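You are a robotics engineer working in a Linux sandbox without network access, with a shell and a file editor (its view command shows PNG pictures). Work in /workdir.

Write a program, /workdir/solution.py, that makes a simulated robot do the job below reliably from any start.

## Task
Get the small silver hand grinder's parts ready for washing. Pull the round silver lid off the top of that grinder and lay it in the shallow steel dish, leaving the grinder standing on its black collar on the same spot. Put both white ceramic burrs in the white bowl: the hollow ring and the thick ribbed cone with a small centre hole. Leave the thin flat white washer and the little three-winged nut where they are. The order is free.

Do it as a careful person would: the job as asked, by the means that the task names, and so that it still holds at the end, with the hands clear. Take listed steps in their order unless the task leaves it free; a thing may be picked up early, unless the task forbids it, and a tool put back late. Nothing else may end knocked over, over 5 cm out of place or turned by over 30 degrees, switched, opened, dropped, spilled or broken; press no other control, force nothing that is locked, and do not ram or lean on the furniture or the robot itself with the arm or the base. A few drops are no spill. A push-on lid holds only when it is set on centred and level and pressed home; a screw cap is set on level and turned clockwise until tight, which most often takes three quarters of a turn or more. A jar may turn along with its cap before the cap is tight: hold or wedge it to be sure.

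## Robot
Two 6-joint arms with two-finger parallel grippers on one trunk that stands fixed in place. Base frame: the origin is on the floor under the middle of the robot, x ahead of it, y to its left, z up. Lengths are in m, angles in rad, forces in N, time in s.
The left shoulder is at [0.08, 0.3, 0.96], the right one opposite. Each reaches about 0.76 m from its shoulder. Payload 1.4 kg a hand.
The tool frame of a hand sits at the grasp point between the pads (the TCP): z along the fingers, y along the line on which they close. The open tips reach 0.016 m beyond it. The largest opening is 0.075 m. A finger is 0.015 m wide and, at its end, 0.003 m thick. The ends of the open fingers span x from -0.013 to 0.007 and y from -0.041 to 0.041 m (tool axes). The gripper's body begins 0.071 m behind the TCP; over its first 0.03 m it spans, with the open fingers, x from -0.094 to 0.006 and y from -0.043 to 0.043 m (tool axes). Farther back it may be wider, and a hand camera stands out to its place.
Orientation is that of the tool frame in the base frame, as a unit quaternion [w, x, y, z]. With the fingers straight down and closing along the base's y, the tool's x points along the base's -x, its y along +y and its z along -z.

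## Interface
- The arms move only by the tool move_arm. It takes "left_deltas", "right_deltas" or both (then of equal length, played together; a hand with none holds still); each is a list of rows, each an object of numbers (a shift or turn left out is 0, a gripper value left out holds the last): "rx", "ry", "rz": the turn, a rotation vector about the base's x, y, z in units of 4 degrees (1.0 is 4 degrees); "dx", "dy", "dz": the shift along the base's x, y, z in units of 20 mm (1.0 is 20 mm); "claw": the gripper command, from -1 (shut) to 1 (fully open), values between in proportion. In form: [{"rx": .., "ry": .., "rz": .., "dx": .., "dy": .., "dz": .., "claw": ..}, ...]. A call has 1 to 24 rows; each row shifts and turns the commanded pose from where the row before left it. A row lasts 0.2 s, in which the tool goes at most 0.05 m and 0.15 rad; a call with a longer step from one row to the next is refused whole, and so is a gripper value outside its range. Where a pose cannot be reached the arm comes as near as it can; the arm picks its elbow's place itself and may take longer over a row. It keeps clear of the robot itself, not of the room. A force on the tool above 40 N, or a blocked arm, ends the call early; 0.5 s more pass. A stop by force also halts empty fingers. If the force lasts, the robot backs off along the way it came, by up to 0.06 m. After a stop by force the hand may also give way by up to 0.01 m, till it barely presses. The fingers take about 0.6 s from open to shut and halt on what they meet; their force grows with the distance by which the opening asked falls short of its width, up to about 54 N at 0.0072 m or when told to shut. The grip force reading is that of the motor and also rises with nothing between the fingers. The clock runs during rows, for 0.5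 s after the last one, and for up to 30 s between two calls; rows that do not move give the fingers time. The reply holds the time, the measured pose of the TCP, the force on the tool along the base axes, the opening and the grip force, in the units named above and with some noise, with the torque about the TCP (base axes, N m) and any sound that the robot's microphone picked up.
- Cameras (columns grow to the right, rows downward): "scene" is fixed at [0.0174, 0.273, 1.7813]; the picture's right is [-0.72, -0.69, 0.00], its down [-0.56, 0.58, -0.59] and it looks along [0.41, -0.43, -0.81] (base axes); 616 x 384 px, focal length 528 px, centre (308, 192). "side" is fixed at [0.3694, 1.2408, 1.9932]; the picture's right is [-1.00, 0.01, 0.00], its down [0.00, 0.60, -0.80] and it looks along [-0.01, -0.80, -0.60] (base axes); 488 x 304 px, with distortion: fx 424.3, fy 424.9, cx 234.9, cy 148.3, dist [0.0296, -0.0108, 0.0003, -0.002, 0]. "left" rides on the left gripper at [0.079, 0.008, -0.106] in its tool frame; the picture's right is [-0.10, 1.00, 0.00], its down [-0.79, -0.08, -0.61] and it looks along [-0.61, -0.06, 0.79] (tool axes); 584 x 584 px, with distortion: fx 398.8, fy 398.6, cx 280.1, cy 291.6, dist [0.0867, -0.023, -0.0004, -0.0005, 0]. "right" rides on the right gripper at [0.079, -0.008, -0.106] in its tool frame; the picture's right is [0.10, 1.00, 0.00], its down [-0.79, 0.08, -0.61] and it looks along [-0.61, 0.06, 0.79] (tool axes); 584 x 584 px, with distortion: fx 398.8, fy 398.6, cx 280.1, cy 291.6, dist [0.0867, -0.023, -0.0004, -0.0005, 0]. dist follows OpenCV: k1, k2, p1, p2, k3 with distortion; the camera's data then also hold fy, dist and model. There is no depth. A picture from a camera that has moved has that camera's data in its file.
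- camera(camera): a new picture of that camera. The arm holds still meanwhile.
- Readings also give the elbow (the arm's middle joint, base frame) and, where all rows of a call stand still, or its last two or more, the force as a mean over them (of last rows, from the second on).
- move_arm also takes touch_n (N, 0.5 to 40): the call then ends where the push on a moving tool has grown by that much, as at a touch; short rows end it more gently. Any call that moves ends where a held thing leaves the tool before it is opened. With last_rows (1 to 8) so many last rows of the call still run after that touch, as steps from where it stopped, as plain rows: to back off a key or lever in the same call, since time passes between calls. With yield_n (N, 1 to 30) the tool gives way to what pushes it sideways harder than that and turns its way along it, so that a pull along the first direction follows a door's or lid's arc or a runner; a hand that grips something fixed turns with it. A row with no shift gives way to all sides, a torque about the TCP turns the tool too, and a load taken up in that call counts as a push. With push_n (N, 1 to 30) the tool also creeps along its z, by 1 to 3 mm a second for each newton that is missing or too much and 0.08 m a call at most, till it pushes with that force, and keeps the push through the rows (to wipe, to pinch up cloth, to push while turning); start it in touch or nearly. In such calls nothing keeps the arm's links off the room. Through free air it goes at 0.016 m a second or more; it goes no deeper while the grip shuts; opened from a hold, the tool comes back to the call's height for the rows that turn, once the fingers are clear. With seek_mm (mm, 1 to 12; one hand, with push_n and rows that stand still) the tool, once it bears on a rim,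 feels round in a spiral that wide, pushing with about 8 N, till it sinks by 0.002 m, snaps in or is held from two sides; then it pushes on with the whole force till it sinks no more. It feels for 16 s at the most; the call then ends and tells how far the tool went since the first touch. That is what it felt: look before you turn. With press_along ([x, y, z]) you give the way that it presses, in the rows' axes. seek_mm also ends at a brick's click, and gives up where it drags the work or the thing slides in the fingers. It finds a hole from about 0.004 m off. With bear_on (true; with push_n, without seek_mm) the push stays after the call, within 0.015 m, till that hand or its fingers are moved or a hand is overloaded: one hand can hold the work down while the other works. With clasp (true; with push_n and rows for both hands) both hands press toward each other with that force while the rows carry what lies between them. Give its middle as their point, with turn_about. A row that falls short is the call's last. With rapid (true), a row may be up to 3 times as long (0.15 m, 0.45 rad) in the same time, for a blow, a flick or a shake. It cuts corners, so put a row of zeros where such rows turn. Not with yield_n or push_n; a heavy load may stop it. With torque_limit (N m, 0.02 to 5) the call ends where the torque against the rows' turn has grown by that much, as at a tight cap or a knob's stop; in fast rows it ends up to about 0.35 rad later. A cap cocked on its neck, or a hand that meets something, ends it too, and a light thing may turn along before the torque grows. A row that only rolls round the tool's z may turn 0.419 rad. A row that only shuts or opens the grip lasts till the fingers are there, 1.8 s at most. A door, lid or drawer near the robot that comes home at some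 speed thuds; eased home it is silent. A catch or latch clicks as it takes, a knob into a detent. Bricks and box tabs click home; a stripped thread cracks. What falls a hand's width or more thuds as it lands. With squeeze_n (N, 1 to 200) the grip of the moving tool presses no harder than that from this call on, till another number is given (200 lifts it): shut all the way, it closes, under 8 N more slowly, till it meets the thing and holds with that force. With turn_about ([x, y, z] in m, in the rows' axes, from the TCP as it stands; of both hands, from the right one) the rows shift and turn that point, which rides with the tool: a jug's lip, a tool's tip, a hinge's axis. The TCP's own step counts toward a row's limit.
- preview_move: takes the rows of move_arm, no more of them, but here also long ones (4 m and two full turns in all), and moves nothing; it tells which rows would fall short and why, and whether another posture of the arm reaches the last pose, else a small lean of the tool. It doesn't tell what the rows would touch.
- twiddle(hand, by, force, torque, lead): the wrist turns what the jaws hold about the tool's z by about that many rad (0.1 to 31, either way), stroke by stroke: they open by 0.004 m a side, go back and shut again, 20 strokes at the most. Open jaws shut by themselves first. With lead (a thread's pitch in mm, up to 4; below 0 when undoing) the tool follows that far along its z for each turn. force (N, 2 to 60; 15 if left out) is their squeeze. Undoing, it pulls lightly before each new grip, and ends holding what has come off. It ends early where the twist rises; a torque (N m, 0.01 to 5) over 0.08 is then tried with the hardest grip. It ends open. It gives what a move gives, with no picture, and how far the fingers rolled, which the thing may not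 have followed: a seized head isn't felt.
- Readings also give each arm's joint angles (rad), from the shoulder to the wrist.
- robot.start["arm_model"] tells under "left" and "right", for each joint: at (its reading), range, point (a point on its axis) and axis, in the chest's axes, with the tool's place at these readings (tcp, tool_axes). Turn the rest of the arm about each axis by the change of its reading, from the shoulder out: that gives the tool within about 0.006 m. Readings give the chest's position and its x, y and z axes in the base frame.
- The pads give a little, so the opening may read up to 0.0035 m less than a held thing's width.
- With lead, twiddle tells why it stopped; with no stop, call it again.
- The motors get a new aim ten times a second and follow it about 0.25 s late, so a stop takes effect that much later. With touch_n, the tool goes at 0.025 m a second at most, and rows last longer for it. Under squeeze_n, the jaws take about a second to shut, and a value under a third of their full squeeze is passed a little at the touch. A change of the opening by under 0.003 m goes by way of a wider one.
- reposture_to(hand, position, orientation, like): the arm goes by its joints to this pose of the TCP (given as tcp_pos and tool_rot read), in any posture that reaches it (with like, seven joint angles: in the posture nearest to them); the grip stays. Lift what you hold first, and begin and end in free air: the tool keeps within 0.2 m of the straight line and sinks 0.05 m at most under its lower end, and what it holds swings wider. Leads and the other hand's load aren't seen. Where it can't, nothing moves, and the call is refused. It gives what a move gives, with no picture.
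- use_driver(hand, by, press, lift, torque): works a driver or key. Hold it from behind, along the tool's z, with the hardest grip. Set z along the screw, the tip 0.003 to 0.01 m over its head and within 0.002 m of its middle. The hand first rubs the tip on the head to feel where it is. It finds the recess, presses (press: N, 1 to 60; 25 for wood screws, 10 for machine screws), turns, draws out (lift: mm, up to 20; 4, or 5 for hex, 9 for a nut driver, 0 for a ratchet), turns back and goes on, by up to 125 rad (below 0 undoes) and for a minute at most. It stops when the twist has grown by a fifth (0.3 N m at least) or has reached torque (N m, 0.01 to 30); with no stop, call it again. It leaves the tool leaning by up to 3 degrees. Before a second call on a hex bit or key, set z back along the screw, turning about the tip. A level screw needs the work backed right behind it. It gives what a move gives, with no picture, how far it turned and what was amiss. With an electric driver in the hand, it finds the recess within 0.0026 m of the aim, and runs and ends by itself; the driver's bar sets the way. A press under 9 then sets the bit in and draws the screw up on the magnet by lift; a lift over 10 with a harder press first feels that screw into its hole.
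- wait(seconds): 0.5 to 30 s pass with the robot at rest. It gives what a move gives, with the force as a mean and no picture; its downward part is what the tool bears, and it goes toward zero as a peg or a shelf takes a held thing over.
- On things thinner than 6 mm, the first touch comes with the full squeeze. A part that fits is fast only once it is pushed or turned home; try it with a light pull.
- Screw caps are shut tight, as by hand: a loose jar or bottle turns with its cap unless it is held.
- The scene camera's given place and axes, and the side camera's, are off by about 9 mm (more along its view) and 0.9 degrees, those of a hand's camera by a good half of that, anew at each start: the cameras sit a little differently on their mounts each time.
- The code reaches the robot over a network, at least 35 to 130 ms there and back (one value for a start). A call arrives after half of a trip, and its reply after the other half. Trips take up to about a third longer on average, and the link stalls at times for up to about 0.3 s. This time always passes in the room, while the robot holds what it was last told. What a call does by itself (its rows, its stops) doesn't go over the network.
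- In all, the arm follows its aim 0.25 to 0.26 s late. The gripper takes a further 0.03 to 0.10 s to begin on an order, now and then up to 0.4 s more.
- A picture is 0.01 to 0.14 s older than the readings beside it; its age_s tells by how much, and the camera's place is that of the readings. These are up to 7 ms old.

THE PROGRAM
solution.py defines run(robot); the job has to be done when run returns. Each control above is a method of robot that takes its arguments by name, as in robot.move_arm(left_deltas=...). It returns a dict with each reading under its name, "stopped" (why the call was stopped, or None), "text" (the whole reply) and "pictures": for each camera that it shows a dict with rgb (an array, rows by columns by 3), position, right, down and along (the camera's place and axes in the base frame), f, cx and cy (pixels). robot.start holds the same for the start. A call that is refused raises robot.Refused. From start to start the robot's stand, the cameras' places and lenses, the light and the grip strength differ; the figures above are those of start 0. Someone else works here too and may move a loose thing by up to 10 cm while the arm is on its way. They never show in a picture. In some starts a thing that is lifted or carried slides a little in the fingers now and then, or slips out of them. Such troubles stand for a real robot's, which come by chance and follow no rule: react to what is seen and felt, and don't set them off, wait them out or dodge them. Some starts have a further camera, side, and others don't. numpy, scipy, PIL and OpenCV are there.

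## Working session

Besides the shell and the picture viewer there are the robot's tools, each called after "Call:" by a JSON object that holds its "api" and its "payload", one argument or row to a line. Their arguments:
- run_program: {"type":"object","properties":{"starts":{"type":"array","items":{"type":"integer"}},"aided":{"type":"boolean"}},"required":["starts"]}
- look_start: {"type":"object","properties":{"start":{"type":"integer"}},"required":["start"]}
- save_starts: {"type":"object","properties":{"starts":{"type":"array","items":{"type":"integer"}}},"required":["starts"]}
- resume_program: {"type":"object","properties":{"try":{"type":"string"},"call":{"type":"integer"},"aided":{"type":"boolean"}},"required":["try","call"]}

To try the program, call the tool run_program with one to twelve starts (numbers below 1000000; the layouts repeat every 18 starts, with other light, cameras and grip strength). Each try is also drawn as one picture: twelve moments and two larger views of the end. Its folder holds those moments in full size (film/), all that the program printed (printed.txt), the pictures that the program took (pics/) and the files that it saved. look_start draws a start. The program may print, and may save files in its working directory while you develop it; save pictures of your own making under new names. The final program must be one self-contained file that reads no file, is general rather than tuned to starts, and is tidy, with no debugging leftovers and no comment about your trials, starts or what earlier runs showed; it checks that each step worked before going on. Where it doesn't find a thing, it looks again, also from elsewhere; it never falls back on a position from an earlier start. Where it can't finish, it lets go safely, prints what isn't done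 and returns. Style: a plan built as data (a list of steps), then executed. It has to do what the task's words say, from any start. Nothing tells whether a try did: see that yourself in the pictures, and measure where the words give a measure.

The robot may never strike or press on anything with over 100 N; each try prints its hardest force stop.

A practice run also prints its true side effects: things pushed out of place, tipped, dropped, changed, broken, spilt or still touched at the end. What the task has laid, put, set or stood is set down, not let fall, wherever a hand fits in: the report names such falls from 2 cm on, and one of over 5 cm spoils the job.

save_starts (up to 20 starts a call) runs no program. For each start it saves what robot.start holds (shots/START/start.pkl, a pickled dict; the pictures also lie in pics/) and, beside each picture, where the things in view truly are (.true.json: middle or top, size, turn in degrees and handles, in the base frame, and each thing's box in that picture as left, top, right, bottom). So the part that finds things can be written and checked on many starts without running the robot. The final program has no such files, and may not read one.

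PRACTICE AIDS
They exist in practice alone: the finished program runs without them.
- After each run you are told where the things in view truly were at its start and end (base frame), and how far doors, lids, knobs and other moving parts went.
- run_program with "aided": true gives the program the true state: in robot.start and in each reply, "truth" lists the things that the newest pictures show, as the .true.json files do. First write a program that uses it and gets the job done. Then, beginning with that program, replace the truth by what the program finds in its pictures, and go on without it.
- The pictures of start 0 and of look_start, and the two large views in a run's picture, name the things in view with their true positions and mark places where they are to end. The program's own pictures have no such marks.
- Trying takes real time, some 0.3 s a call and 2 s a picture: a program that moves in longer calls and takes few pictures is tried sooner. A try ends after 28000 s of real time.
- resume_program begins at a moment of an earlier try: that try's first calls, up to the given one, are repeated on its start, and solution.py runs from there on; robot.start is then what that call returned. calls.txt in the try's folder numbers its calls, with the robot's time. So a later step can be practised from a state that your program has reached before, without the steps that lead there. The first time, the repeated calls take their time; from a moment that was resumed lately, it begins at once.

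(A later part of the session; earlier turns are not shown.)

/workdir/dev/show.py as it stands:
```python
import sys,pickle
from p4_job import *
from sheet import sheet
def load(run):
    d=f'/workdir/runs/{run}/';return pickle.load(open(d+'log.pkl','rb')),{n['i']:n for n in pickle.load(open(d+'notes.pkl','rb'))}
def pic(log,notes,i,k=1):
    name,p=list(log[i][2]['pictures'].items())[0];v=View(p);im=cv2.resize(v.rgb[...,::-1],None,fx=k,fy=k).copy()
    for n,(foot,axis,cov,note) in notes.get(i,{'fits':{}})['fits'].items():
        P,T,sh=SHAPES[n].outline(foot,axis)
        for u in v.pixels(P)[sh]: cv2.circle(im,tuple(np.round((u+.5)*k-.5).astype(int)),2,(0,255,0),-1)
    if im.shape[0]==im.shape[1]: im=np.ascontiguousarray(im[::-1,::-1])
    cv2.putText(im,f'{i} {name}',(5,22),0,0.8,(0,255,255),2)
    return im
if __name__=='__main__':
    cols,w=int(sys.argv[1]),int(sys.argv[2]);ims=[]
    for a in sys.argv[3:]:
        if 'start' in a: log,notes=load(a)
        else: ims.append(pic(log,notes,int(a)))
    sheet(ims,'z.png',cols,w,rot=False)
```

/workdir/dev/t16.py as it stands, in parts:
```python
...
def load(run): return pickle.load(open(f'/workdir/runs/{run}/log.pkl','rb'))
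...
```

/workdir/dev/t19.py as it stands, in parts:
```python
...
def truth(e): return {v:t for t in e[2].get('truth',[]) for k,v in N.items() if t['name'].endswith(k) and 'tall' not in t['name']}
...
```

```bash
cd /workdir/dev; cat > sum.sh <<'E'
#!/bin/bash
# compact story of runs
cd /workdir/runs
for r in $1*; do echo; echo "== $r"; grep "STEP\|Trouble\|RELEASED\|DROPPED\|contains\|BLOCKED\|Not \|Error\|REACH${2:+\\|$2}" $r/trace.txt | sed 's/  */ /g; s/STEP //; s/the //g; s/ T[0-9]*$//; s/put \(.*\) burr in bowl/\U\1/; s/stopped in row//; s/; commanded.*//; s/REACH.*(row/REACH(/; s/(1 is at shoulder)//' | cut -c1-${3:-100} | tr '\n' '|'; done; echo
E
chmod +x sum.sh; ./sum.sh 023; cat > t25.py <<'E'
from t19 import *
for run in sys.argv[1:]:
    log,notes=load(run);last={}
    for i,e in enumerate(log):
        if e[0]!='camera': continue
        held=[l[0] for l in notes.get(i,{'loads':{}})['loads'].values()]
        for n,t in truth(e).items():
            c=np.array(t['centre'])
            if n in held or (i not in notes) or (n in('ring','cone','lid') and c[2]>0.935): continue
            if n in last and (np.linalg.norm(c-last[n][0])>0.004 or abs(t['tilt']-last[n][1])>5): print(run[4:],i,n,c,'tilt',t['tilt'])
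            last[n]=c,t['tilt']
E
python3 t25.py 023_start0 023_start16
```

```text
== 023_start0
 0 find things| 14 RING| 25 DROPPED ring at [0.4382, 0.1016, 1.0049]| 26 Trouble: ring has slipped from left hand.| 30 RING| 32 contains ring [0.35, 0.25, 0.19, 0.16]| 53 DROPPED ring at [0.4123, 0.0523, 1.0188]| 54 Trouble: ring has slipped from left hand.| 58 CONE| 73 DROPPED cone at [0.4571, 0.0894, 1.0228]| 74 Trouble: cone has slipped from left hand.| 78 CONE| 80 contains cone [0.21, 0.15, 0.15, 0.09]| 87 REACH( 5: joint 4 at its end ; short by 0.008 m and 0.017 rad)']| 88 REACH( 9: joint 4 at its end ; short by 0.013 m and 0.087 rad)']| 98 Trouble: rows must be a list of 1 to 24 entries.|107 hold grinder|118 pull lid off|163 lay lid in dish|163 DROPPED lid at [0.4461, -0.1669, 1.0572]|164 Trouble: lid has slipped from right hand.|168 bring grinder back|175 stand grinder on its spot|290 RELEASED 11 [ 2.2 -1.5 -0.2 0.2 -1.8 1. ] jump [-0.7 0.2 -2.7 0.4 -0.1 1. ]|292 RING|294 contains ring [0.23, 0.22, 0.2, 0.19]|295 REACH( 2: joint 4 at its end ; short by 0.029 m and 0.07 rad)']|298 REACH( 1: joint 4 at its end ; short by 0.007 m and 0.052 rad)']|301 REACH( 1: joint 4 at its end ; short by 0.025 m and 0.07 rad)']|302 REACH( 6: joint 4 at its end ; short by 0.016 m and 0.052 rad)']|306 REACH( 1: joint 4 at its end ; short by 0.014 m and 0.105 rad)']|309 REACH( 1: joint 4 at its end ; short by 0.025 m and 0.052 rad)']|310 REACH( 1: joint 4 at its end ; short by 0.015 m and 0.105 rad)']|313 REACH( 1: joint 4 at its end ; short by 0.028 m and 0.07 rad)']|314 REACH( 9: joint 4 at its end ; short by 0.017 m and 0.035 rad)']|329 BLOCKED|336 REACH( 7: joint 4 at its end ; short by 0.011 m and 0.035 rad)']|336 Trouble: there is no free way for left arm.|338 REACH( 8: joint 4, 5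 at its end ; short by 0.008 m and 0.017 rad)']|341 RING|342 REACH( 12: joint 4 at its end ; short by 0.014 m and 0.105 rad)']|344 Trouble: there is no free way for left arm.|345 Trouble: there is no free way for left arm.|346 Trouble: there is no free way for left arm.|347 Trouble: there is no free way for left arm.|347 CONE|347 Trouble: there is no free way for left arm.|348 Trouble: there is no free way for left arm.|349 Trouble: there is no free way for left arm.|350 Trouble: there is no free way for left arm.|350 CONE|350 Trouble: there is no free way for left arm.|351 Trouble: there is no free way for left arm.|352 Trouble: there is no free way for left arm.|353 Trouble: there is no free way for left arm.|353 lay lid in dish|355 contains lid [0.7, 0.55, 0.36, 0.15]|356 REACH( 6: joint 4 at its end ; short by 0.006 m and 0.017 rad)']|358 RING|358 Trouble: there is no free way for left arm.|359 Trouble: there is no free way for left arm.|360 Trouble: there is no free way for left arm.|361 Trouble: there is no free way for left arm.|361 RING|361 Trouble: there is no free way for left arm.|362 Trouble: there is no free way for left arm.|363 Trouble: there is no free way for left arm.|364 Trouble: there is no free way for left arm.|364 CONE|364 Trouble: there is no free way for left arm.|365 Trouble: there is no free way for left arm.|366 Trouble: there is no free way for left arm.|367 Trouble: there is no free way for left arm.|367 CONE|367 Trouble: there is no free way for left arm.|368 Trouble: there is no free way for left arm.|369 Trouble: there is no free way for left arm.|370 Trouble: there is no free way for left arm.|370 Trouble: there is no free way for left arm.|370 Not done: RING.|370 Not done: CONE.|
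== 023_start16
 0 find things| 14 RING| 25 BLOCKED| 42 DROPPED ring at [0.4663, 0.0785, 1.0387]| 43 Trouble: ring has slipped from left hand.| 47 RING| 49 contains ring [0.3, 0.26, 0.24, 0.21]| 67 Trouble: rows must be a list of 1 to 24 entries.| 77 CONE| 81 REACH( 6: joint 4 at its end ; short by 0.027 m and 0.105 rad)']| 82 REACH( 4: joint 4 at its end ; short by 0.008 m and 0.122 rad)']| 83 REACH( 1: arm can't take that pose from this posture; short by 0.0 m and 0.07 rad)"]| 85 REACH( 2: joint 4 at its end ; short by 0.026 m and 0.087 rad)']| 86 REACH( 1: joint 4 at its end ; short by 0.029 m and 0.087 rad)']| 89 REACH( 5: joint 4 at its end ; short by 0.008 m and 0.017 rad)']|102 REACH( 1: joint 4 at its end ; short by 0.012 m and 0.035 rad)']|104 REACH( 2: joint 4 at its end ; short by 0.01 m and 0.035 rad)']|108 BLOCKED|110 REACH( 1: joint 4 at its end ; short by 0.011 m and 0.0 rad)']|111 REACH( 1: joint 4 at its end ; short by 0.029 m and 0.105 rad)']|113 REACH( 1: joint 4 at its end ; short by 0.006 m and 0.017 rad)']|117 BLOCKED|119 REACH( 1: joint 4 at its end ; short by 0.007 m and 0.0 rad)']|120 REACH( 2: joint 4 at its end ; short by 0.024 m and 0.087 rad)']|122 REACH( 1: joint 4 at its end ; short by 0.007 m and 0.017 rad)']|128 BLOCKED|130 REACH( 1: joint 4 at its end ; short by 0.005 m and 0.0 rad)']|130 Trouble: left hand does not come to rest at cone.|132 REACH( 5: joint 4 at its end ; short by 0.008 m and 0.017 rad)']|134 CONE|138 REACH( 18: joint 4 at its end ; short by 0.003 m and 0.052 rad)']|142 BLOCKED|145 REACH( 2: joint 4 at its end ; short by 0.002 m and 0.052 rad)']|146 Trouble: there is no free way for left arm.|148 REACH( 2: joint 4 at its end ; short by 0.011 m and 0.017 rad)']|148 Trouble: there is no free way for left arm.|150 REACH( 2: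 joint 4 at its end ; short by 0.009 m and 0.0 rad)']|150 Trouble: there is no free way for left arm.|152 REACH( 2: joint 4 at its end ; short by 0.008 m and 0.0 rad)']|152 Trouble: there is no free way for left arm.|152 hold grinder|152 Trouble: there is no free way for left arm.|154 REACH( 3: joint 4 at its end ; short by 0.011 m and 0.017 rad)']|155 REACH( 1: joint 4 at its end ; short by 0.01 m and 0.052 rad)']|157 hold grinder|157 Trouble: there is no free way for left arm.|159 REACH( 1: joint 4 at its end ; short by 0.007 m and 0.017 rad)']|160 REACH( 1: joint 4 at its end ; short by 0.011 m and 0.07 rad)']|162 RING|162 Trouble: there is no free way for left arm.|164 REACH( 2: joint 4 at its end ; short by 0.01 m and 0.017 rad)']|165 REACH( 1: joint 4 at its end ; short by 0.01 m and 0.07 rad)']|167 RING|168 REACH( 1: joint 4 at its end ; short by 0.006 m and 0.087 rad)']|171 REACH( 1: joint 4 at its end ; short by 0.011 m and 0.087 rad)']|172 REACH( 2: joint 4 at its end ; short by 0.006 m and 0.122 rad)']|175 REACH( 3: joint 4 at its end ; short by 0.007 m and 0.052 rad)']|180 REACH( 2: joint 4 at its end ; short by 0.003 m and 0.122 rad)']|183 REACH( 3: joint 4 at its end ; short by 0.014 m and 0.122 rad)']|184 REACH( 1: joint 4 at its end ; short by 0.004 m and 0.07 rad)']|187 REACH( 2: joint 4 at its end ; short by 0.008 m and 0.087 rad)']|192 REACH( 1: joint 4 at its end ; short by 0.002 m and 0.087 rad)']|195 REACH( 1: joint 4 at its end ; short by 0.011 m and 0.087 rad)']|196 REACH( 2: joint 4 at its end ; short by 0.003 m and 0.052 rad)']|199 REACH( 3: joint 4 at its end ; short by 0.004 m and 0.052 rad)']|204 REACH( 1: joint 4 at its end ; short by 0.002 m and 0.087 rad)']|207 REACH( 1: joint 4 at its end ; short by 0.004 m and 0.07 rad)']|208 REACH( 3: joint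 4 at its end ; short by 0.006 m and 0.122 rad)']|211 REACH( 3: joint 6 at its end ; short by 0.003 m and 0.07 rad)']|216 REACH( 1: joint 6 at its end ; short by 0.003 m and 0.105 rad)']|219 REACH( 1: joint 6 at its end ; short by 0.008 m and 0.087 rad)']|220 REACH( 1: joint 6 at its end ; short by 0.005 m and 0.105 rad)']|223 REACH( 1: joint 6 at its end ; short by 0.009 m and 0.105 rad)']|227 Trouble: left hand does not come to rest at ring.|229 REACH( 1: joint 6 at its end ; short by 0.008 m and 0.087 rad)']|231 CONE|232 REACH( 1: joint 6 at its end ; short by 0.005 m and 0.07 rad)']|235 REACH( 1: joint 6 at its end ; short by 0.009 m and 0.105 rad)']|236 REACH( 1: joint 6 at its end ; short by 0.005 m and 0.087 rad)']|239 REACH( 2: joint 6 at its end ; short by 0.004 m and 0.14 rad)']|240 REACH( 3: joint 6 at its end ; short by 0.014 m and 0.122 rad)']|243 REACH( 4: joint 6 at its end ; short by 0.004 m and 0.035 rad)']|244 REACH( 4: joint 6 at its end ; short by 0.005 m and 0.035 rad)']|245 REACH( 4: joint 6 at its end ; short by 0.005 m and 0.035 rad)']|257 REACH( 8: joint 6 at its end ; short by 0.009 m and 0.087 rad)']|260 REACH( 14: joint 4, 6 at its end ; short by 0.003 m and 0.017 rad)']|269 REACH( 3: joint 4 at its end ; short by 0.003 m and 0.017 rad)']|269 BLOCKED|274 REACH( 1: joint 4 at its end ; short by 0.006 m and 0.0 rad)']|275 REACH( 12: joint 4 at its end ; short by 0.017 m and 0.122 rad)']|277 REACH( 1: joint 4 at its end ; short by 0.007 m and 0.035 rad)']|278 REACH( 2: joint 4 at its end ; short by 0.007 m and 0.035 rad)']|289 REACH( 2: joint 4 at its end ; short by 0.007 m and 0.0 rad)']|290 REACH( 7: joint 4 at its end ; short by 0.018 m and 0.07 rad)']|292 REACH( 2: joint 4 at its end ; short by 0.008 m and 0.035 rad)']|304 Trouble: left hand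 does not come to rest at cone.|308 CONE|309 REACH( 9: joint 4 at its end ; short by 0.023 m and 0.07 rad)']|329 BLOCKED|335 BLOCKED|349 DROPPED cone at [0.5127, 0.0844, 1.0414]|350 Trouble: cone has slipped from left hand.|354 hold grinder|355 REACH( 12: arm can't take that pose from this posture; short by 0.011 m and 0.035 rad)"]|358 BLOCKED|380 pull lid off|388 BLOCKED|404 BLOCKED|415 BLOCKED|428 BLOCKED|440 BLOCKED|452 BLOCKED|454 Trouble: right hand does not come to rest at grinder.|458 pull lid off|510 Trouble: right arm was stopped ( 3 (left hand): force on tool passed its limit at 40 N (readings|511 Trouble: there is no free way for right arm.|511 lay lid in dish|511 Trouble: lid is not to be seen.|512 lay lid in dish|512 Trouble: lid is not to be seen.|513 Trouble: there is no free way for right arm.|513 bring grinder back|515 BLOCKED|520 BLOCKED|522 stand grinder on its spot|641 RELEASED 11 [ 1.8 -1.6 -0. -0.6 -1.9 -0.5] jump [ 0.2 -2.1 6.6 -0.7 -0.8 -0.2]|643 RING|668 contains ring [0.74, 0.39, 0.36, 0.35]|668 CONE|670 contains cone [0.34, 0.23, 0.23, 0.17]|753 Trouble: left hand does not come to rest at cone.|754 CONE|818 Trouble: left hand does not come to rest at cone.|821 DROPPED lid at [0.5359, -0.0949, 0.9604]|822 Trouble: lid has slipped from right hand.|822 hold grinder|834 REACH( 10: joint 4 at its end ; short by 0.015 m and 0.017 rad)']|857 Trouble: grinder is not to be seen.|858 hold grinder|874 Trouble: grinder is not to be seen.|875 Not done: CONE.|875 Not done: hold grinder.|
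start0 30 ring [0.467 0.128 0.907] tilt 0
start0 58 ring [0.386 0.1   0.907] tilt 180
start0 78 cone [0.43  0.117 0.908] tilt 0
start0 107 cone [0.441 0.149 0.911] tilt 70
start0 292 grinder [ 0.533 -0.073  0.961] tilt 0
start0 341 bowl [0.439 0.016 0.929] tilt 0
start0 341 ring [0.398 0.082 0.907] tilt 180
start16 47 ring [0.498 0.108 0.907] tilt 0
start16 77 ring [0.518 0.15  0.907] tilt 0
start16 276 bowl [0.483 0.022 0.929] tilt 0
start16 354 cone [0.481 0.085 0.908] tilt 180
start16 362 ring [0.516 0.158 0.907] tilt 0
start16 668 ring [0.488 0.018 0.914] tilt 0
start16 826 grinder [0.617 0.024 0.924] tilt 90
```

```bash
cd /workdir/dev; ls; wc -l p1_vision.py p2_world.py p3_arm.py p4_job.py logger.py; cat drop.txt; cat p3_arm.py
```

```text
a1.py
a2.py
a3.py
a4.py
a5.py
a6.py
args.txt
base.py
build.py
data.py
drop.txt
fingerfit.py
fits.pkl
g1.py
g2.py
g3.py
g4.py
gfits.pkl
kin.py
logger.py
m0.png
m1.png
m2.png
montage.py
mounts.pkl
objfit.py
old
old19_p4.py
old22_p1.py
old22_p2.py
old22_p4.py
old23_p4.py
old2_p4.py
old3_p4.py
old_p3.py
old_p4.py
p1_vision.py
p2_world.py
p3_arm.py
p4_job.py
poses.pkl
refit.py
rep.sh
resume.txt
sheet.py
show.py
sum.sh
t1.py
t1.txt
t10.py
t11.py
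t12.py
t13.py
t14.py
t15.py
t16.py
t17.py
t18.py
t19.py
t2.py
t20.py
t21.py
t22.py
t23.py
t24.py
t25.py
t3.py
t4.py
t5.py
t6.py
t7.py
t8.py
t9.py
tests.py
tri.py
vis0.py
x1.py
x2.py
x3.py
x4.py
x5.py
x6.py
x7.py
z.png
z_cone.png
z_lid.png
z_ring.png
  347 p1_vision.py
  178 p2_world.py
  172 p3_arm.py
  731 p4_job.py
  117 logger.py
 1545 total
ring 2 0.6
ring 2 0.9
cone 2 0.5
cone 2 0.9
lid 2 0.5
from p2_world import *  #DEV


# Poses are 4 x 4 matrices, and most functions take a stack of them as well.
def pose_of(place, axes):
    pose = np.zeros(np.broadcast_shapes(np.shape(place)[:-1], np.shape(axes)[:-2]) + (4, 4))
    pose[..., :3, :3], pose[..., :3, 3], pose[..., 3, 3] = axes, place, 1
    return pose


def placed(points, pose):
    return points @ np.swapaxes(pose[..., :3, :3], -1, -2) + pose[..., None, :3, 3]


def shifted(pose, shift):
    return pose_of(pose[..., :3, 3] + shift, pose[..., :3, :3])


def backed(pose, distance):
    return shifted(pose, -distance * pose[..., :3, 2])


def leaning(yaw, pitch):
    """Tool axes with the pads closing level and the fingers leaning forward from straight down by pitch."""
    return turn(np.multiply.outer(yaw, UP)) @ turn(np.multiply.outer(pitch, [0, -1, 0])) @ np.diag([-1.0, 1, -1])


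def difference(first, second):
    """The shift and the turn that lead from one pose to another."""
    return np.concatenate([second[..., :3, 3] - first[..., :3, 3],
                           angle(second[..., :3, :3] @ np.swapaxes(first[..., :3, :3], -1, -2))], -1)


def moved(pose, change):
    return pose_of(pose[..., :3, 3] + change[..., :3], turn(change[..., 3:]) @ pose[..., :3, :3])


def track(poses, stride):
    """Poses along the straight lines through the given ones, no more than a stride apart."""
    stack = [poses[0][None]]
    for first, second in zip(poses, poses[1:]):
        change = difference(first, second)
        count = int(max(np.linalg.norm(change[:3]), 0.25 * np.linalg.norm(change[3:])) / stride) + 1
        stack.append(moved(first, np.outer(np.arange(1, count + 1) / count, change)))
    return np.concatenate(stack)


class Trouble(Exception):
    """A step did not work."""


class NoWay(Trouble):
    """No move was found for it."""


class Linkage:
    """The kinematics of one arm."""

    def __init__(self, model, chest, chest_axes):
        self.used = [low < high for low, high in model['range']]
        self.rest, self.range = np.array(model['at'])[self.used], np.array(model['range'])[self.used]
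        self.points = chest + np.array(model['point'])[self.used] @ chest_axes
        self.ways = unit(np.array(model['axis'])[self.used] @ chest_axes)
        self.tool = pose_of(chest + np.array(model['tcp']) @ chest_axes, turn(angle((np.array(model['tool_axes']) @ chest_axes).T)))

    def limits(self, elbow, margin):
        low, high = (self.range + [margin, -margin]).T
        return np.r_[low[:2], elbow, low[3:]], high

    def forward(self, joints):
        """The tool's poses, and how they change with each joint."""
        frame, points, ways = np.eye(4), [], []
        for point, way, change in zip(self.points, self.ways, (joints - self.rest).T):
            axes = turn(np.multiply.outer(change, way))
            frame = frame @ pose_of(point - axes @ point, axes)
            points.append(frame[..., :3, :3] @ point + frame[..., :3, 3])
            ways.append(frame[..., :3, :3] @ way)
        frame, ways = frame @ self.tool, np.array(ways)
        return frame, np.moveaxis(np.concatenate([cross(ways, frame[..., :3, 3] - points), ways], -1), 0, -1)

    def inverse(self, poses, joints):
        """Joint angles for a stack of poses, and by how much they miss."""
        weight, joints = np.repeat([1, 0.2], 3), np.tile(joints, (len(poses), 1))
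        for _ in range(12):
            here, slopes = self.forward(joints)
            miss, slopes = difference(here, poses) * weight, np.swapaxes(slopes, 1, 2) * weight
            step = np.linalg.solve(slopes @ np.swapaxes(slopes, 1, 2) + 5e-5 * np.eye(6), slopes @ miss[..., None])[..., 0]
            step /= np.maximum(np.abs(step).max(1, keepdims=True) / 0.5, 1)
            joints = np.clip(joints + step, *self.limits(0.3, -0.2))
        return joints, np.linalg.norm(miss, axis=1)


class Arm:
    """One arm. Its poses are true ones: the readings corrected by what the cameras have shown."""

    FRICTION = np.array([3, 10, 10, 6, 3, 3]) * 1e-3    # how far a moving joint trails its aim
    SLANT = np.array([0, 0.6, 1.2, 0.9, np.pi / 2, 0])  # a working posture, to start the search for others from

    def __init__(self, robot, name, hear):
        self.robot, self.name, self.hear, start = robot, name, hear, robot.start
        self.links = Linkage(start['arm_model'][name], np.array(start['chest position']), np.array(start['chest axes']))
        self.note(start)
        self.aim, self.error, self.trend = self.read, np.zeros(6), np.zeros(6)
        self.eye = Eye(name, start['pictures'][name], self.read[:3, 3], self.read[:3, :3])

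    def note(self, reply):
        w, x, y, z = reply[self.name + '_tool_rot']
        self.read = pose_of(reply[self.name + '_tcp_pos'], Rotation.from_quat([x, y, z, w]).as_matrix())
        self.joints = np.array(reply[self.name + '_joint angles'])[self.links.used]
        self.opening, self.reply = reply[self.name + '_gripper_width'], reply
        self.force = np.array(reply[self.name + '_wrist_force'])  #DEV

    @property
    def pose(self):
        return moved(self.read, self.error)

    @property
    def lead(self):
        """How far the aim lies beyond the hand, which is how hard the soft joints pull."""
        return difference(self.read, self.aim)

    def outward(self, places):
        return unit((places - self.links.points[0]) * [1, 1, 0])

    def slack(self, poses):
        """Roughly how far the hand could still go from each pose before a joint ends or the elbow is too straight."""
        joints, miss = self.links.inverse(moved(poses, -self.error), self.SLANT)
        low, high = self.links.limits(0.45, 0)
        return 0.07 * np.minimum(joints - low, high - joints).min(1) - miss

    def photo(self):
        picture = self.robot.camera(camera=self.name)['pictures'][self.name]
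        self.read = pose_of(*self.eye.reading(View(picture)))
        return picture

    def wait(self, seconds):
        self.hear(self.robot.wait(seconds=seconds))

    def send(self, rows, **options):
        for first in range(0, len(rows), 24):
            self.hear(self.robot.move_arm(**{self.name + '_deltas': rows[first:first + 24]}, **options))
            if 'reach' in self.reply['text']: print('  REACH', [l for l in self.reply['text'].split('\n') if 'reach' in l])  #DEV
            if self.reply['stopped']:
                self.aim, self.trend = self.read, np.zeros(6)
                raise Trouble(f'the {self.name} arm was stopped ({self.reply["stopped"]})')

    def move(self, *poses, stride=0.03):
        """Goes through poses in straight lines. Each joint is aimed past its goal by what holds it back."""
        way = track([self.read] + [moved(pose, -self.error) for pose in poses], stride)
        joints = self.links.inverse(way, self.joints)[0]
        slopes, trends = self.links.forward(joints)[1], [self.trend]
        for change in np.diff(joints, axis=0):
            trends.append(np.clip(trends[-1] + change / (0.3 * self.FRICTION), -1, 1))
        leads = (slopes @ (np.array(trends) * self.FRICTION)[..., None])[..., 0]
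        aims = track([self.aim, *moved(way, self.lead + leads - leads[0])[1:]], 0.035)
        self.trend = trends[-1]
        self.steer(aims)
        self.last = difference(poses[-1], self.pose) * np.repeat([1e3, 1 / DEG], 3)  #DEV
        LOG.moved(self)  #DEV

    def nudge(self, change):
        """Shifts the aim alone, whether the hand follows or not."""
        self.trend = np.clip(self.trend + np.linalg.solve(self.links.forward(self.joints)[1], change) / self.FRICTION, -1, 1)
        self.steer(track([self.aim, moved(self.aim, change)], 0.004))

    def steer(self, aims):
        steps = difference(aims[:-1], aims[1:]) / np.repeat([0.02, 4 * DEG], 3)
        self.aim = aims[-1]
        self.send([dict(zip(('dx', 'dy', 'dz', 'rx', 'ry', 'rz'), step)) for step in steps.tolist()] + [{'dz': 0.0}])

    def claw(self, opening, **options):
        self.send([{'claw': float(np.clip(2 * opening / WIDEST - 1, -1, 1))}], **options)
```

```bash
cd /workdir/dev; cat p4_job.py | head -420
```

```text
from p3_arm import *  #DEV


def cloud(*parts):
    """Points all over convex parts, each given by its corners in mm."""
    points = np.vstack([np.linspace(a, b, int(np.linalg.norm(np.subtract(a, b)) / 2) + 2)
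                        for part in parts for a, b in combinations(part, 2)])
    corners = np.vstack(parts)
    return np.vstack([corners, points[np.unique(np.rint(points / 6), axis=0, return_index=True)[1]]]) * MM


# Cuts through a finger: x of its back edge, z there and at its straight edge, and its thickness.
CUTS = ((-7, 12, 16, 3), (-29, -14, -14, 8), (-45, -32, -32, 16), (-88, -54, -54, 23))
FINGER_CLOUD = cloud(*[[(x, y, z) for back, z_back, z_edge, thick in pair for x, z in ((back, z_back), (7, z_edge)) for y in (0, thick)]
                       for pair in zip(CUTS, CUTS[1:])])
TIP = np.array([7, 0, 16]) * MM


def palm_cloud(lens):
    housing = np.array(list(product((-11, 11), (-11, 11), (-24, 0)))) @ turn([0, -37.5 * DEG, 0]).T
    return cloud(list(product((-94, 6), (-43, 43), (-66, -88))), list(product((-72, -16), (-26, 26), (-88, -200))),
                 [(0, 0, -118), lens / MM + [0, 0, -12]], housing + lens / MM)


# How a thing is taken: the point of the pads on its axis, the height of the tips over its foot, its width and the squeeze.
Grip = namedtuple('Grip', 'pad tips width squeeze')
GRIPS = {'ring': Grip(np.array([1, 0, 7]) * MM, 3 * MM, 38 * MM, 20),
         'cone': Grip(np.array([1, 0, 7]) * MM, 3 * MM, 28 * MM, 20),
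         'lid': Grip(np.array([1, 0, 7]) * MM, 3 * MM, 47 * MM, 25),
         'grinder': Grip(np.array([1, 0, 11]) * MM, 45 * MM, 46.5 * MM, 200)}
LID_FOOT = 93 * MM          # on the grinder
PULL_GRIP = Grip(np.array([7, 0, 9]) * MM, LID_FOOT + 3.5 * MM, 47 * MM, 200)
HOLD_PITCH = 65 * DEG       # steeper, the holding fingers stand in the way of the pulling ones
SKIM = 10 * MM              # how high the grinder is carried
BERTH = 0.04                # the room kept on long moves, over which the readings' error changes
HOVER, CLEAR, NEAR = 0.07, 0.045, 0.025   # counted back along the fingers: the first look, the straight stretch, the last look


def gripping(grip, foot, yaw, pitch):
    axes = leaning(*np.broadcast_arrays(yaw, pitch))
    return pose_of(foot - (axes @ grip.pad) * [1, 1, 0] + UP * (grip.tips - (axes @ TIP)[..., 2:]), axes)


def grid(*ranges):
    return [axis.ravel() for axis in np.meshgrid(*ranges)]


def heading(way):
    return np.arctan2(way[..., 1], way[..., 0])


def narrowed(room, measure):
    """Rooms cut down to a further measure, which is taken only where there is some room left."""
    room, good = room.copy(), np.flatnonzero(room > 0)
    for some in np.array_split(good, len(good) // 300 + 1) if len(good) else ():
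        room[some] = np.minimum(room[some], measure(some))
    return room


def cheapest(poses, costs, judge, enough):
    """The pose with the most room less cost, and that merit. judge() gives the room at some poses."""
    best, merit = None, -np.inf
    for some in np.array_split(np.argsort(costs), len(costs) // 120 + 1):
        if enough - costs[some[0]] <= merit:
            break
        room = np.minimum(judge(poses[some]), enough)
        merits = np.where(room > 2 * MM, room - costs[some], -np.inf)
        if merits.max() > merit:
            best, merit = poses[some[merits.argmax()]], merits.max()
    return best, merit


def toll(room):
    return np.where(room > 3 * MM, (0.015 / np.clip(room, 3 * MM, 0.03)) ** 2, np.inf)


class Job:
    """What the robot knows and does. The left hand holds the grinder, the right one pulls its lid."""

    def __init__(self, robot):
        self.left, self.right = self.arms = [Arm(robot, name, self.hear) for name in ('left', 'right')]
        self.world = World([arm.eye for arm in self.arms])
        self.palms = {arm: palm_cloud(arm.eye.told[0]) for arm in self.arms}
        self.looked = {arm: arm.read for arm in self.arms}
        self.wood = []          # spots seen to be on the table
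        self.loads = {}         # for a hand, the name of what it holds and the pose of that in the tool frame
        self.inside = {}        # for a thing, the vessel that it lies in
        self.lost = set()       # things that got away and have not been seen since
        self.unsure = set()     # things that are not where the pictures could confirm them
        self.lid_on = True
        self.home = None        # the grinder's pose before it was touched
        self.away = False       # whether it has been carried off from there

    def hear(self, reply):
        for arm in self.arms:
            arm.note(reply)
        for arm, (name, _) in list(self.loads.items()):
            if arm.opening < 0.008:
                self.lose(name, self.held_pose(arm)[:3, 3])
                del self.loads[arm]
                raise Trouble(f'the {name} has slipped from the {arm.name} hand')

    def lose(self, name, place):
        self.world.put(name, np.r_[place[:2], TABLE], (0.03, 0.03, MM))
        self.world.known.discard(name)
        self.lost.add(name)

    def holder(self, name):
        return next((arm for arm, load in self.loads.items() if load[0] == name), None)

    def free_arms(self, spot):
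        return sorted(set(self.arms) - set(self.loads), key=lambda arm: np.linalg.norm(spot - arm.links.points[0]))

    # Seeing

    def masked(self, arm, picture):
        view = View(picture)
        for part in both_fingers(FINGER, arm.opening) + [GRIPPER]:
            view.hide(arm.eye.from_tool(part))
        if arm in self.loads:
            if self.loads[arm][0] != 'grinder':
                self.watch_load(arm, view)
            view.hide(arm.eye.from_tool(self.load_cloud(arm)))
        return view

    def take_in(self, pictures, wanted):
        """Updates the world from a picture of each of some hands."""
        world, views = self.world, {}
        for arm, picture in pictures.items():
            views[arm.eye] = self.masked(arm, picture)
            read = pose_of(*arm.eye.reading(views[arm.eye]))
            way, swing = np.linalg.norm(difference(self.looked[arm], read).reshape(2, 3), axis=1)
            self.looked[arm], across = read, read[:3, 1]
            world.loosen(arm.name, np.diag(np.repeat([MM + 0.02 * way + 0.005 * swing, 0.3 * DEG + 0.04 * way + 0.035 * swing], 3)))
            world.loosen(arm.name, np.r_[cross(across, read[:3, :3] @ [0.044, 0, 0.24]), across][None] * 0.7 * DEG)
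        away = [name for name, _ in self.loads.values() if name not in wanted] + list(self.inside)
        seen = world.study(views, wanted, away)
        for arm in self.arms:
            arm.error = world[arm.name]
        LOG.looked(self, list(pictures)[-1], None, seen)  #DEV
        return seen

    def look(self, arm, *wanted):
        self.picture = arm.photo()
        return self.take_in({arm: self.picture}, wanted)

    def watch_load(self, arm, view):
        """Measures how far a small thing has slid down in the fingers."""
        name, pose = self.loads[arm]
        shape, (axis, foot) = self.world.shapes[name], (np.linalg.inv(pose_of(*arm.eye.mount)) @ pose)[:3, 2:].T
        fits = [Sighting(view, shape, foot - slide * MM * axis, axis) for slide in (0, 4, 8)]
        fit = max(fits, key=lambda fit: fit.score() - 15 * np.linalg.norm(fit.foot - foot))
        if fit.score() > 0.5:
            rise = np.linalg.lstsq(np.c_[fit.x[:3], -axis], foot + axis * shape.height / 2, rcond=None)[0][1]
            self.loads[arm] = name, shifted(pose, pose[:3, 2] * rise)
            print('   slid', name, round(fit.score(), 2), round(rise * 1e3, 1))  #DEV

    def seek(self, name):
        """Looks for a thing from one place after another, first where it was and then all over the table."""
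        spots = [self.world[name]] * 3 if name in self.world.known | self.lost else []
        spots += [np.r_[TABLE_MIDDLE + [x, y], TABLE] for x, y in ((0, 0.1), (0, -0.1), (-0.1, 0.25), (-0.1, -0.25))]
        for count, spot in enumerate(spots):
            if count == len(spots) - 4:
                self.world.forget(name)
            arm = (self.free_arms(spot) or [self.right])[-(count == 1)]
            yaw = heading(arm.outward(spot)) + (-1) ** (count // 2) * 20 * DEG
            try:
                self.travel(arm, self.within_reach(arm, pose_of(spot + turn(UP * yaw) @ [-0.07, 0, 0.15], leaning(yaw, 20 * DEG))))
            except NoWay:
                continue
            if arm not in self.loads:
                arm.claw(WIDEST)
            found = name in self.look(arm, name)
            self.travel(arm, self.rest(arm))
            if found:
                self.lost.discard(name)
                return True
        return False

    def contains(self, arm, vessel, name):
        """Looks down into a vessel, and tells whether a thing is to be seen in it."""
        def within(feet):
            return (np.abs((feet - fit.foot) @ fit.axis - 0.008) < 0.015) & (np.linalg.norm(cross(feet - fit.foot, fit.axis), axis=1) < 0.028)

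        spot = self.world[vessel]
        poses = pose_of(spot + UP * 0.11, leaning(np.full(5, heading(arm.outward(spot))), np.arange(20, 41, 5) * DEG))
        self.travel(arm, self.within_reach(arm, poses[np.minimum(arm.slack(poses), 0.008).argmax()]))
        fit = self.look(arm, vessel).get(vessel)
        fits = search(self.masked(arm, self.picture), FACES[name], fit.axis, within, 4) if fit else []
        print('   contains', name, [round(float(f.score()), 2) for f in fits])  #DEV
        return any(fit.score() > 0.5 for fit in fits)

    def lid_shows(self):
        """Whether the hand that holds the grinder sees the lid on top of it."""
        picture = self.left.photo()
        self.watch_grinder(picture)
        axis, foot = (np.linalg.inv(pose_of(*self.left.eye.mount)) @ self.loads[self.left][1])[:3, 2:].T
        clear = View(picture).snap(*LID_EDGE.outline(foot, axis)[:2], 8)[2]
        print('   lid edge', np.round(clear, 1))  #DEV
        return clear.mean() > 0.5

    def watch_grinder(self, picture):
        """Measures how the grinder sits in the holding hand."""
        view, pose, mount = View(picture), self.loads[self.left][1], pose_of(*self.left.eye.mount)
        fits = []
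        for swing, slide in product((0, -7, 7, -14, 14), (0, -5, 5, -10, 10, -16)):
            guess = np.linalg.inv(mount) @ pose_of(0, turn([0, swing * DEG, 0])) @ pose @ pose_of(UP * slide * MM, np.eye(3))
            fits.append(Sighting(view, HELD_GRINDER, guess[:3, 3], guess[:3, 2]))
            if fits[-1].score() > 0.7:
                break
        fit = max(fits, key=Sighting.score)
        if fit.score() > 0.45:
            self.loads[self.left] = 'grinder', self.in_hand(fit.match(self.standing), pose)
        now = self.held_pose(self.left)  #DEV
        print('   held %.2f' % fit.score(), len(fits), 'in hand', fmt(difference(self.first_hold, self.loads[self.left][1])), 'foot', np.round((now[:3, 3] - self.home[:3, 3]) * 1e3, 1), 'tilt', np.round(now[:2, 2] / DEG, 2), LOG.true('grinder'))  #DEV
        return fit.score() > 0.45

    def in_hand(self, fit, guess):
        """A pose in the left tool's frame, shifted and tilted onto a sighting."""
        place, axes = self.left.eye.mount
        return pose_of(place + axes @ fit.foot, turn(cross(guess[:3, 2], axes @ fit.axis)) @ guess[:3, :3])

    def gauge_grinder(self):
        """The held grinder's shift and tilt from how it stood, measured against the picture that was taken then."""
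        arm, picture, mount = self.left, self.left.photo(), pose_of(*self.left.eye.mount)
        guess = difference(np.eye(4), np.linalg.inv(self.home_camera) @ moved(arm.read, self.home_error) @ mount)
        camera = self.home_camera @ moved(np.eye(4), self.backdrop.locate(View(picture), guess))
        arm.error = difference(arm.read, camera @ np.linalg.inv(mount))
        print('   backdrop', fmt(arm.error - self.home_error), 'lead', fmt(arm.lead - self.home_lead))  #DEV
        self.watch_grinder(picture)
        return difference(self.home, self.held_pose(arm))

    # Planning

    def held_pose(self, arm):
        return arm.pose @ self.loads[arm][1]

    def holding(self, poses):
        """The left hand's poses that bring the grinder into the given ones."""
        return poses @ np.linalg.inv(self.loads[self.left][1])

    def load_cloud(self, arm):
        name, pose = self.loads[arm]
        return placed(self.world.shapes[name].solid(np.array([MM, 0, 0]), UP) - [MM, 0, 0], pose)

    def hand_cloud(self, arm, opening):
        return np.vstack(both_fingers(FINGER_CLOUD, opening) + [self.palms[arm]])

    def room(self, arm, poses, opening, ignore=()):
        """For each pose, the least distance from the hand and its load to the table, the things and the other hand."""
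        world, other = self.world, self.arms[arm is self.left]
        points = self.hand_cloud(arm, opening)
        bonus = np.zeros(len(points))
        if arm in self.loads:
            load = self.load_cloud(arm)
            points, bonus = np.vstack([points, load]), np.r_[bonus, np.full(len(load), 4 * MM)]
        points = placed(points, poses)
        room = np.inf if 'table' in ignore else 0.7 * (placed(self.palms[arm], poses)[..., 2].min(1) - TABLE)
        held = {name: self.held_pose(each)[:3, 3] for each, (name, _) in self.loads.items()}
        for name in world.known - set(ignore) - set(self.loads.get(arm, ())[:1]):
            foot = held.get(name, world[name])
            if name in self.inside:
                foot = world[self.inside[name]] + UP * world.shapes[self.inside[name]].wall
            room = np.minimum(room, (world.shapes[name].distance(points - foot) + bonus).min(1))
        if other.name not in ignore:
            tree = cKDTree(placed(self.hand_cloud(other, other.opening), other.pose))
            room = np.minimum(room, tree.query(points, distance_upper_bound=BERTH)[0].min(1))
        return room

    def way_in(self, arm, poses, opening, ignore=()):
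        """The room and the arm's slack on the last stretch to each pose, whichever is less."""
        room = np.full(len(poses), np.inf)
        for back in (0, CLEAR, 0.015, 0.03):
            room = narrowed(room, lambda some: arm.slack(backed(poses[some], back)) + 0.05 * back)
            room = narrowed(room, lambda some: self.room(arm, backed(poses[some], back), opening, ignore) + 0.05 * back)
        return room

    def choose_grip(self, arm, name):
        grip, foot = GRIPS[name], self.world[name]
        swing, pitch = grid(np.arange(-84, 85, 6) * DEG, np.arange(10, 56, 3) * DEG)
        poses = gripping(grip, foot, heading(arm.outward(foot)) + swing, pitch)
        costs = 0.004 * np.abs(swing) + 0.012 * np.abs(pitch - 22 * DEG)
        return cheapest(poses, costs, lambda poses: self.way_in(arm, poses, grip.width + 0.02, [name]), 0.02)

    def choose_release(self, arm, floor):
        """A pose from which the load is let go, as level and as close over a spot as the hand can bring it."""
        swing, pitch, ahead, rise = grid(np.arange(-45, 46, 15) * DEG, np.arange(10, 61, 4) * DEG,
                                         np.arange(0, 13, 4) * MM, np.arange(2, 33, 3) * MM)
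        yaw = heading(arm.outward(floor)) + swing
        axes = leaning(yaw, pitch)
        load = self.load_cloud(arm) @ np.swapaxes(axes, 1, 2)
        place = floor - load.mean(1) * [1, 1, 0] + np.c_[ahead * np.cos(yaw), ahead * np.sin(yaw), rise - load[..., 2].min(1)]
        tilt = np.arccos(np.clip(axes[:, 2] @ self.loads[arm][1][:3, 2], -1, 1))
        costs = 0.002 * np.abs(swing) + 0.006 * tilt + 0.1 * ahead + 0.25 * rise
        return cheapest(pose_of(place, axes), costs, lambda poses: self.way_in(arm, poses, arm.opening + 0.008), 0.007)

    def inland(self, spots):
        """How far spots lie inside the part of the table that has been seen."""
        edges = ConvexHull(np.vstack(self.wood)).equations
        return -(spots[:, :2] @ edges[:, :2].T + edges[:, 2]).max(1)

    def choose_hold(self):
        """A grip on the grinder, and the way from there to a place where the other hand can come from the opposite side."""
        left, right, grip = self.left, self.right, GRIPS['grinder']
        steps = np.stack(grid(np.arange(-22, 5), np.arange(-12, 13), np.arange(-22, 5)), 1)
        spots, yaws = self.world['grinder'] + steps * [0.01, 0.01, 0], steps[:, 2] * 5 * DEG
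        holds, first = gripping(grip, spots, yaws, HOLD_PITCH), np.flatnonzero(~steps[:, :2].any(1))
        inland = np.where(steps[:, :2].any(1), self.inland(spots) - 0.025, np.inf)
        slack = narrowed(np.where(inland > 0, np.inf, 0), lambda some: 0.5 * left.slack(holds[some]))
        self.loads[left] = 'grinder', np.linalg.inv(holds[0]) @ pose_of(spots[0], np.eye(3))
        room = narrowed(np.where(slack > 0, np.inf, 0), lambda some: self.room(left, holds[some], grip.width, ['right', 'table']))
        del self.loads[left]
        tolls, source = toll(slack) + toll(room) + 0.3 * toll(inland), len(steps)
        a, b = cKDTree(steps).query_pairs(1.8, output_type='ndarray').T
        prices = np.r_[np.linalg.norm(steps[a] - steps[b], axis=1) * np.maximum(tolls[a], tolls[b]),
                       15 * (tolls[first] + toll(self.way_in(left, holds[first], WIDEST, ['grinder', 'right', 'table'])))]
        graph = coo_matrix((prices, (np.r_[a, first], np.r_[b, np.full(len(first), source)])), (source + 1,) * 2)
        costs, before = dijkstra(graph, False, source, True)
        last, apart, pitch = grid(np.flatnonzero(costs[:-1] < np.inf), np.array([180, 175, 170]) * DEG, np.array([45, 55]) * DEG)
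        pulls = gripping(PULL_GRIP, spots[last] + UP * SKIM, yaws[last] + apart, pitch)
        reach = np.where(yaws[last] < -60 * DEG, np.inf, 0)
        for tried in (backed(pulls, CLEAR), shifted(pulls, UP * 0.06)):
            reach = narrowed(reach, lambda some: right.slack(tried[some]))
        costs = costs[last] + 10 * tolls[last] + 30 * toll(reach) + 50 * (np.pi - apart) + 10 * pitch
        if not np.isfinite(costs).any():
            return None
        best = costs.argmin()
        way = [last[best]]
        while before[way[0]] != source:
            way.insert(0, before[way[0]])
        self.way, self.pull = pose_of(spots[way], turn(np.outer(yaws[way], UP))), (yaws[last[best]] + apart[best], pitch[best])
        print('  pull plan', round(costs[best]), np.round(spots[way[-1]], 3), 'yaws', round(yaws[way[0]] / DEG), round(yaws[way[-1]] / DEG), np.array(self.pull) / DEG, 'reach', round(reach[best], 3), 'slack', np.round(2e3 * slack[way][[0, -1]]), round(2e3 * slack[way].min()), 'room', np.round(1e3 * room[way][[0, -1]]), round(1e3 * room[way].min()), 'inland', round(inland[way[-1]] + 0.025, 3), len(way))  #DEV
        return holds[way[0]]

    # Moving

    @staticmethod
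    def within_reach(arm, pose):
        poses = shifted(pose, np.outer(np.arange(0, -0.25, -0.005), arm.outward(pose[:3, 3])))
        return poses[np.minimum(arm.slack(poses), 0.008).argmax()]

    def lookout(self, arm, goal):
        """A pose behind a goal from which to look at it, raised until the hand can safely arrive there."""
        for rise in np.arange(0, 0.05, 0.005):
            pose = self.within_reach(arm, shifted(backed(goal, HOVER), UP * rise))
            if self.room(arm, pose[None], arm.opening)[0] > 0.9 * BERTH:
                break
        return pose

    def rest(self, arm):
        side = 1 if arm is self.left else -1
        return pose_of([0.36, 0.23 * side, 1.12], leaning(-30 * DEG * side, 28 * DEG))

    def travel(self, arm, goal):
        """Goes to a pose, over the things if they are in the way."""
        start, options = arm.pose, []
        for rise in np.arange(0, 0.2, 0.02):
            top = min(start[2, 3], goal[2, 3]) + rise
            corners = [self.within_reach(arm, shifted(pose, UP * (top - pose[2, 3]))) for pose in (start, goal) if top > pose[2, 3]]
            way = track([start, *corners, goal], 0.012)
            room, count = self.room(arm, way, arm.opening), np.arange(len(way))
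            wanted = np.minimum(np.minimum(min(room[0], 0.02) + 0.002 * count, room[-1] + 0.002 * count[::-1]), BERTH)
            lack = np.max(wanted - room) if arm.slack(way[1:]).min() > -3 * MM else np.inf
            options.append((max(lack, 2 * MM), rise, room[2:].min(initial=room[-1]), corners))
            if lack <= 2 * MM:
                break
        lack, rise, least, corners = min(options)
        print('   travel', arm.name, round(lack, 3), rise, round(least, 3))  #DEV
        if lack > 0.012 or least <= 0:
            raise NoWay(f'there is no free way for the {arm.name} arm')
        arm.move(*corners, goal, stride=0.02 if arm in self.loads else 0.03)

    @staticmethod
    def settle(arm, goal, play):
        """Creeps to a goal against the joints' friction, and stops pushing where more than that holds the hand back.
        play: what may be missed along the hand, across it and upward."""
        def off():
            return np.abs(difference(arm.pose, goal)[:3] @ turn(UP * heading(goal[:3, 2])) / play).max()

        lead = arm.lead
        for tries in range(10):
            if off() < 1 and min(play) < 2 * MM:
                arm.wait(0.7)
            if off() < 1:
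                break
            if np.linalg.norm((arm.lead - lead)[:3]) > 0.014:
                print('  BLOCKED')  #DEV
                arm.nudge(lead - arm.lead)
                break
            miss = difference(arm.pose, goal)
            arm.nudge(miss * min(0.8, 0.004 / np.linalg.norm(miss[:3])))
        print('  settle', tries, np.round(difference(arm.pose, goal)[:3] @ turn(UP * heading(goal[:3, 2])) * -1e3, 1))  #DEV
        return off() < 2

    def approach(self, arm, name, choose, opening, play, locate=None):
        """Brings the hand to a pose at a thing, looking on the way and choosing anew where the thing has moved."""
        goal = None
        for _ in range(5):
            goal, spot = choose() if goal is None else goal, self.world[name].copy()
            if goal is None:
                raise NoWay(f'the {arm.name} hand cannot get at the {name}')
            print('  goal', name, np.round(goal[:3, 3], 3), 'yaw', round(heading(goal[:3, 2]) / DEG), 'pitch', round(np.arccos(-goal[2, 2]) / DEG))  #DEV
            self.travel(arm, self.lookout(arm, goal))
            if opening and abs(arm.opening - opening) > 3 * MM:
                arm.claw(opening)
            seen = self.look(arm, name)
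            if name not in seen:
                self.travel(arm, self.rest(arm))
                if not self.seek(name):
                    raise Trouble(f'the {name} is not to be seen')
                goal = None
                continue
            first, goal, spot = goal, choose(), self.world[name].copy()
            if goal is None or np.linalg.norm(difference(first, goal) * np.repeat([1, 0.1], 3)) > 0.025:
                continue
            for back in (NEAR, 0):
                there = backed(shifted(goal, (locate(seen[name]) if locate and name in seen else self.world[name]) - spot), back)
                arm.move(*([backed(there, CLEAR - NEAR)] if back else []), there, stride=0.008 if back else 0.004)
                if not self.settle(arm, there, np.maximum(play, 0.15 * back)):
                    break
```

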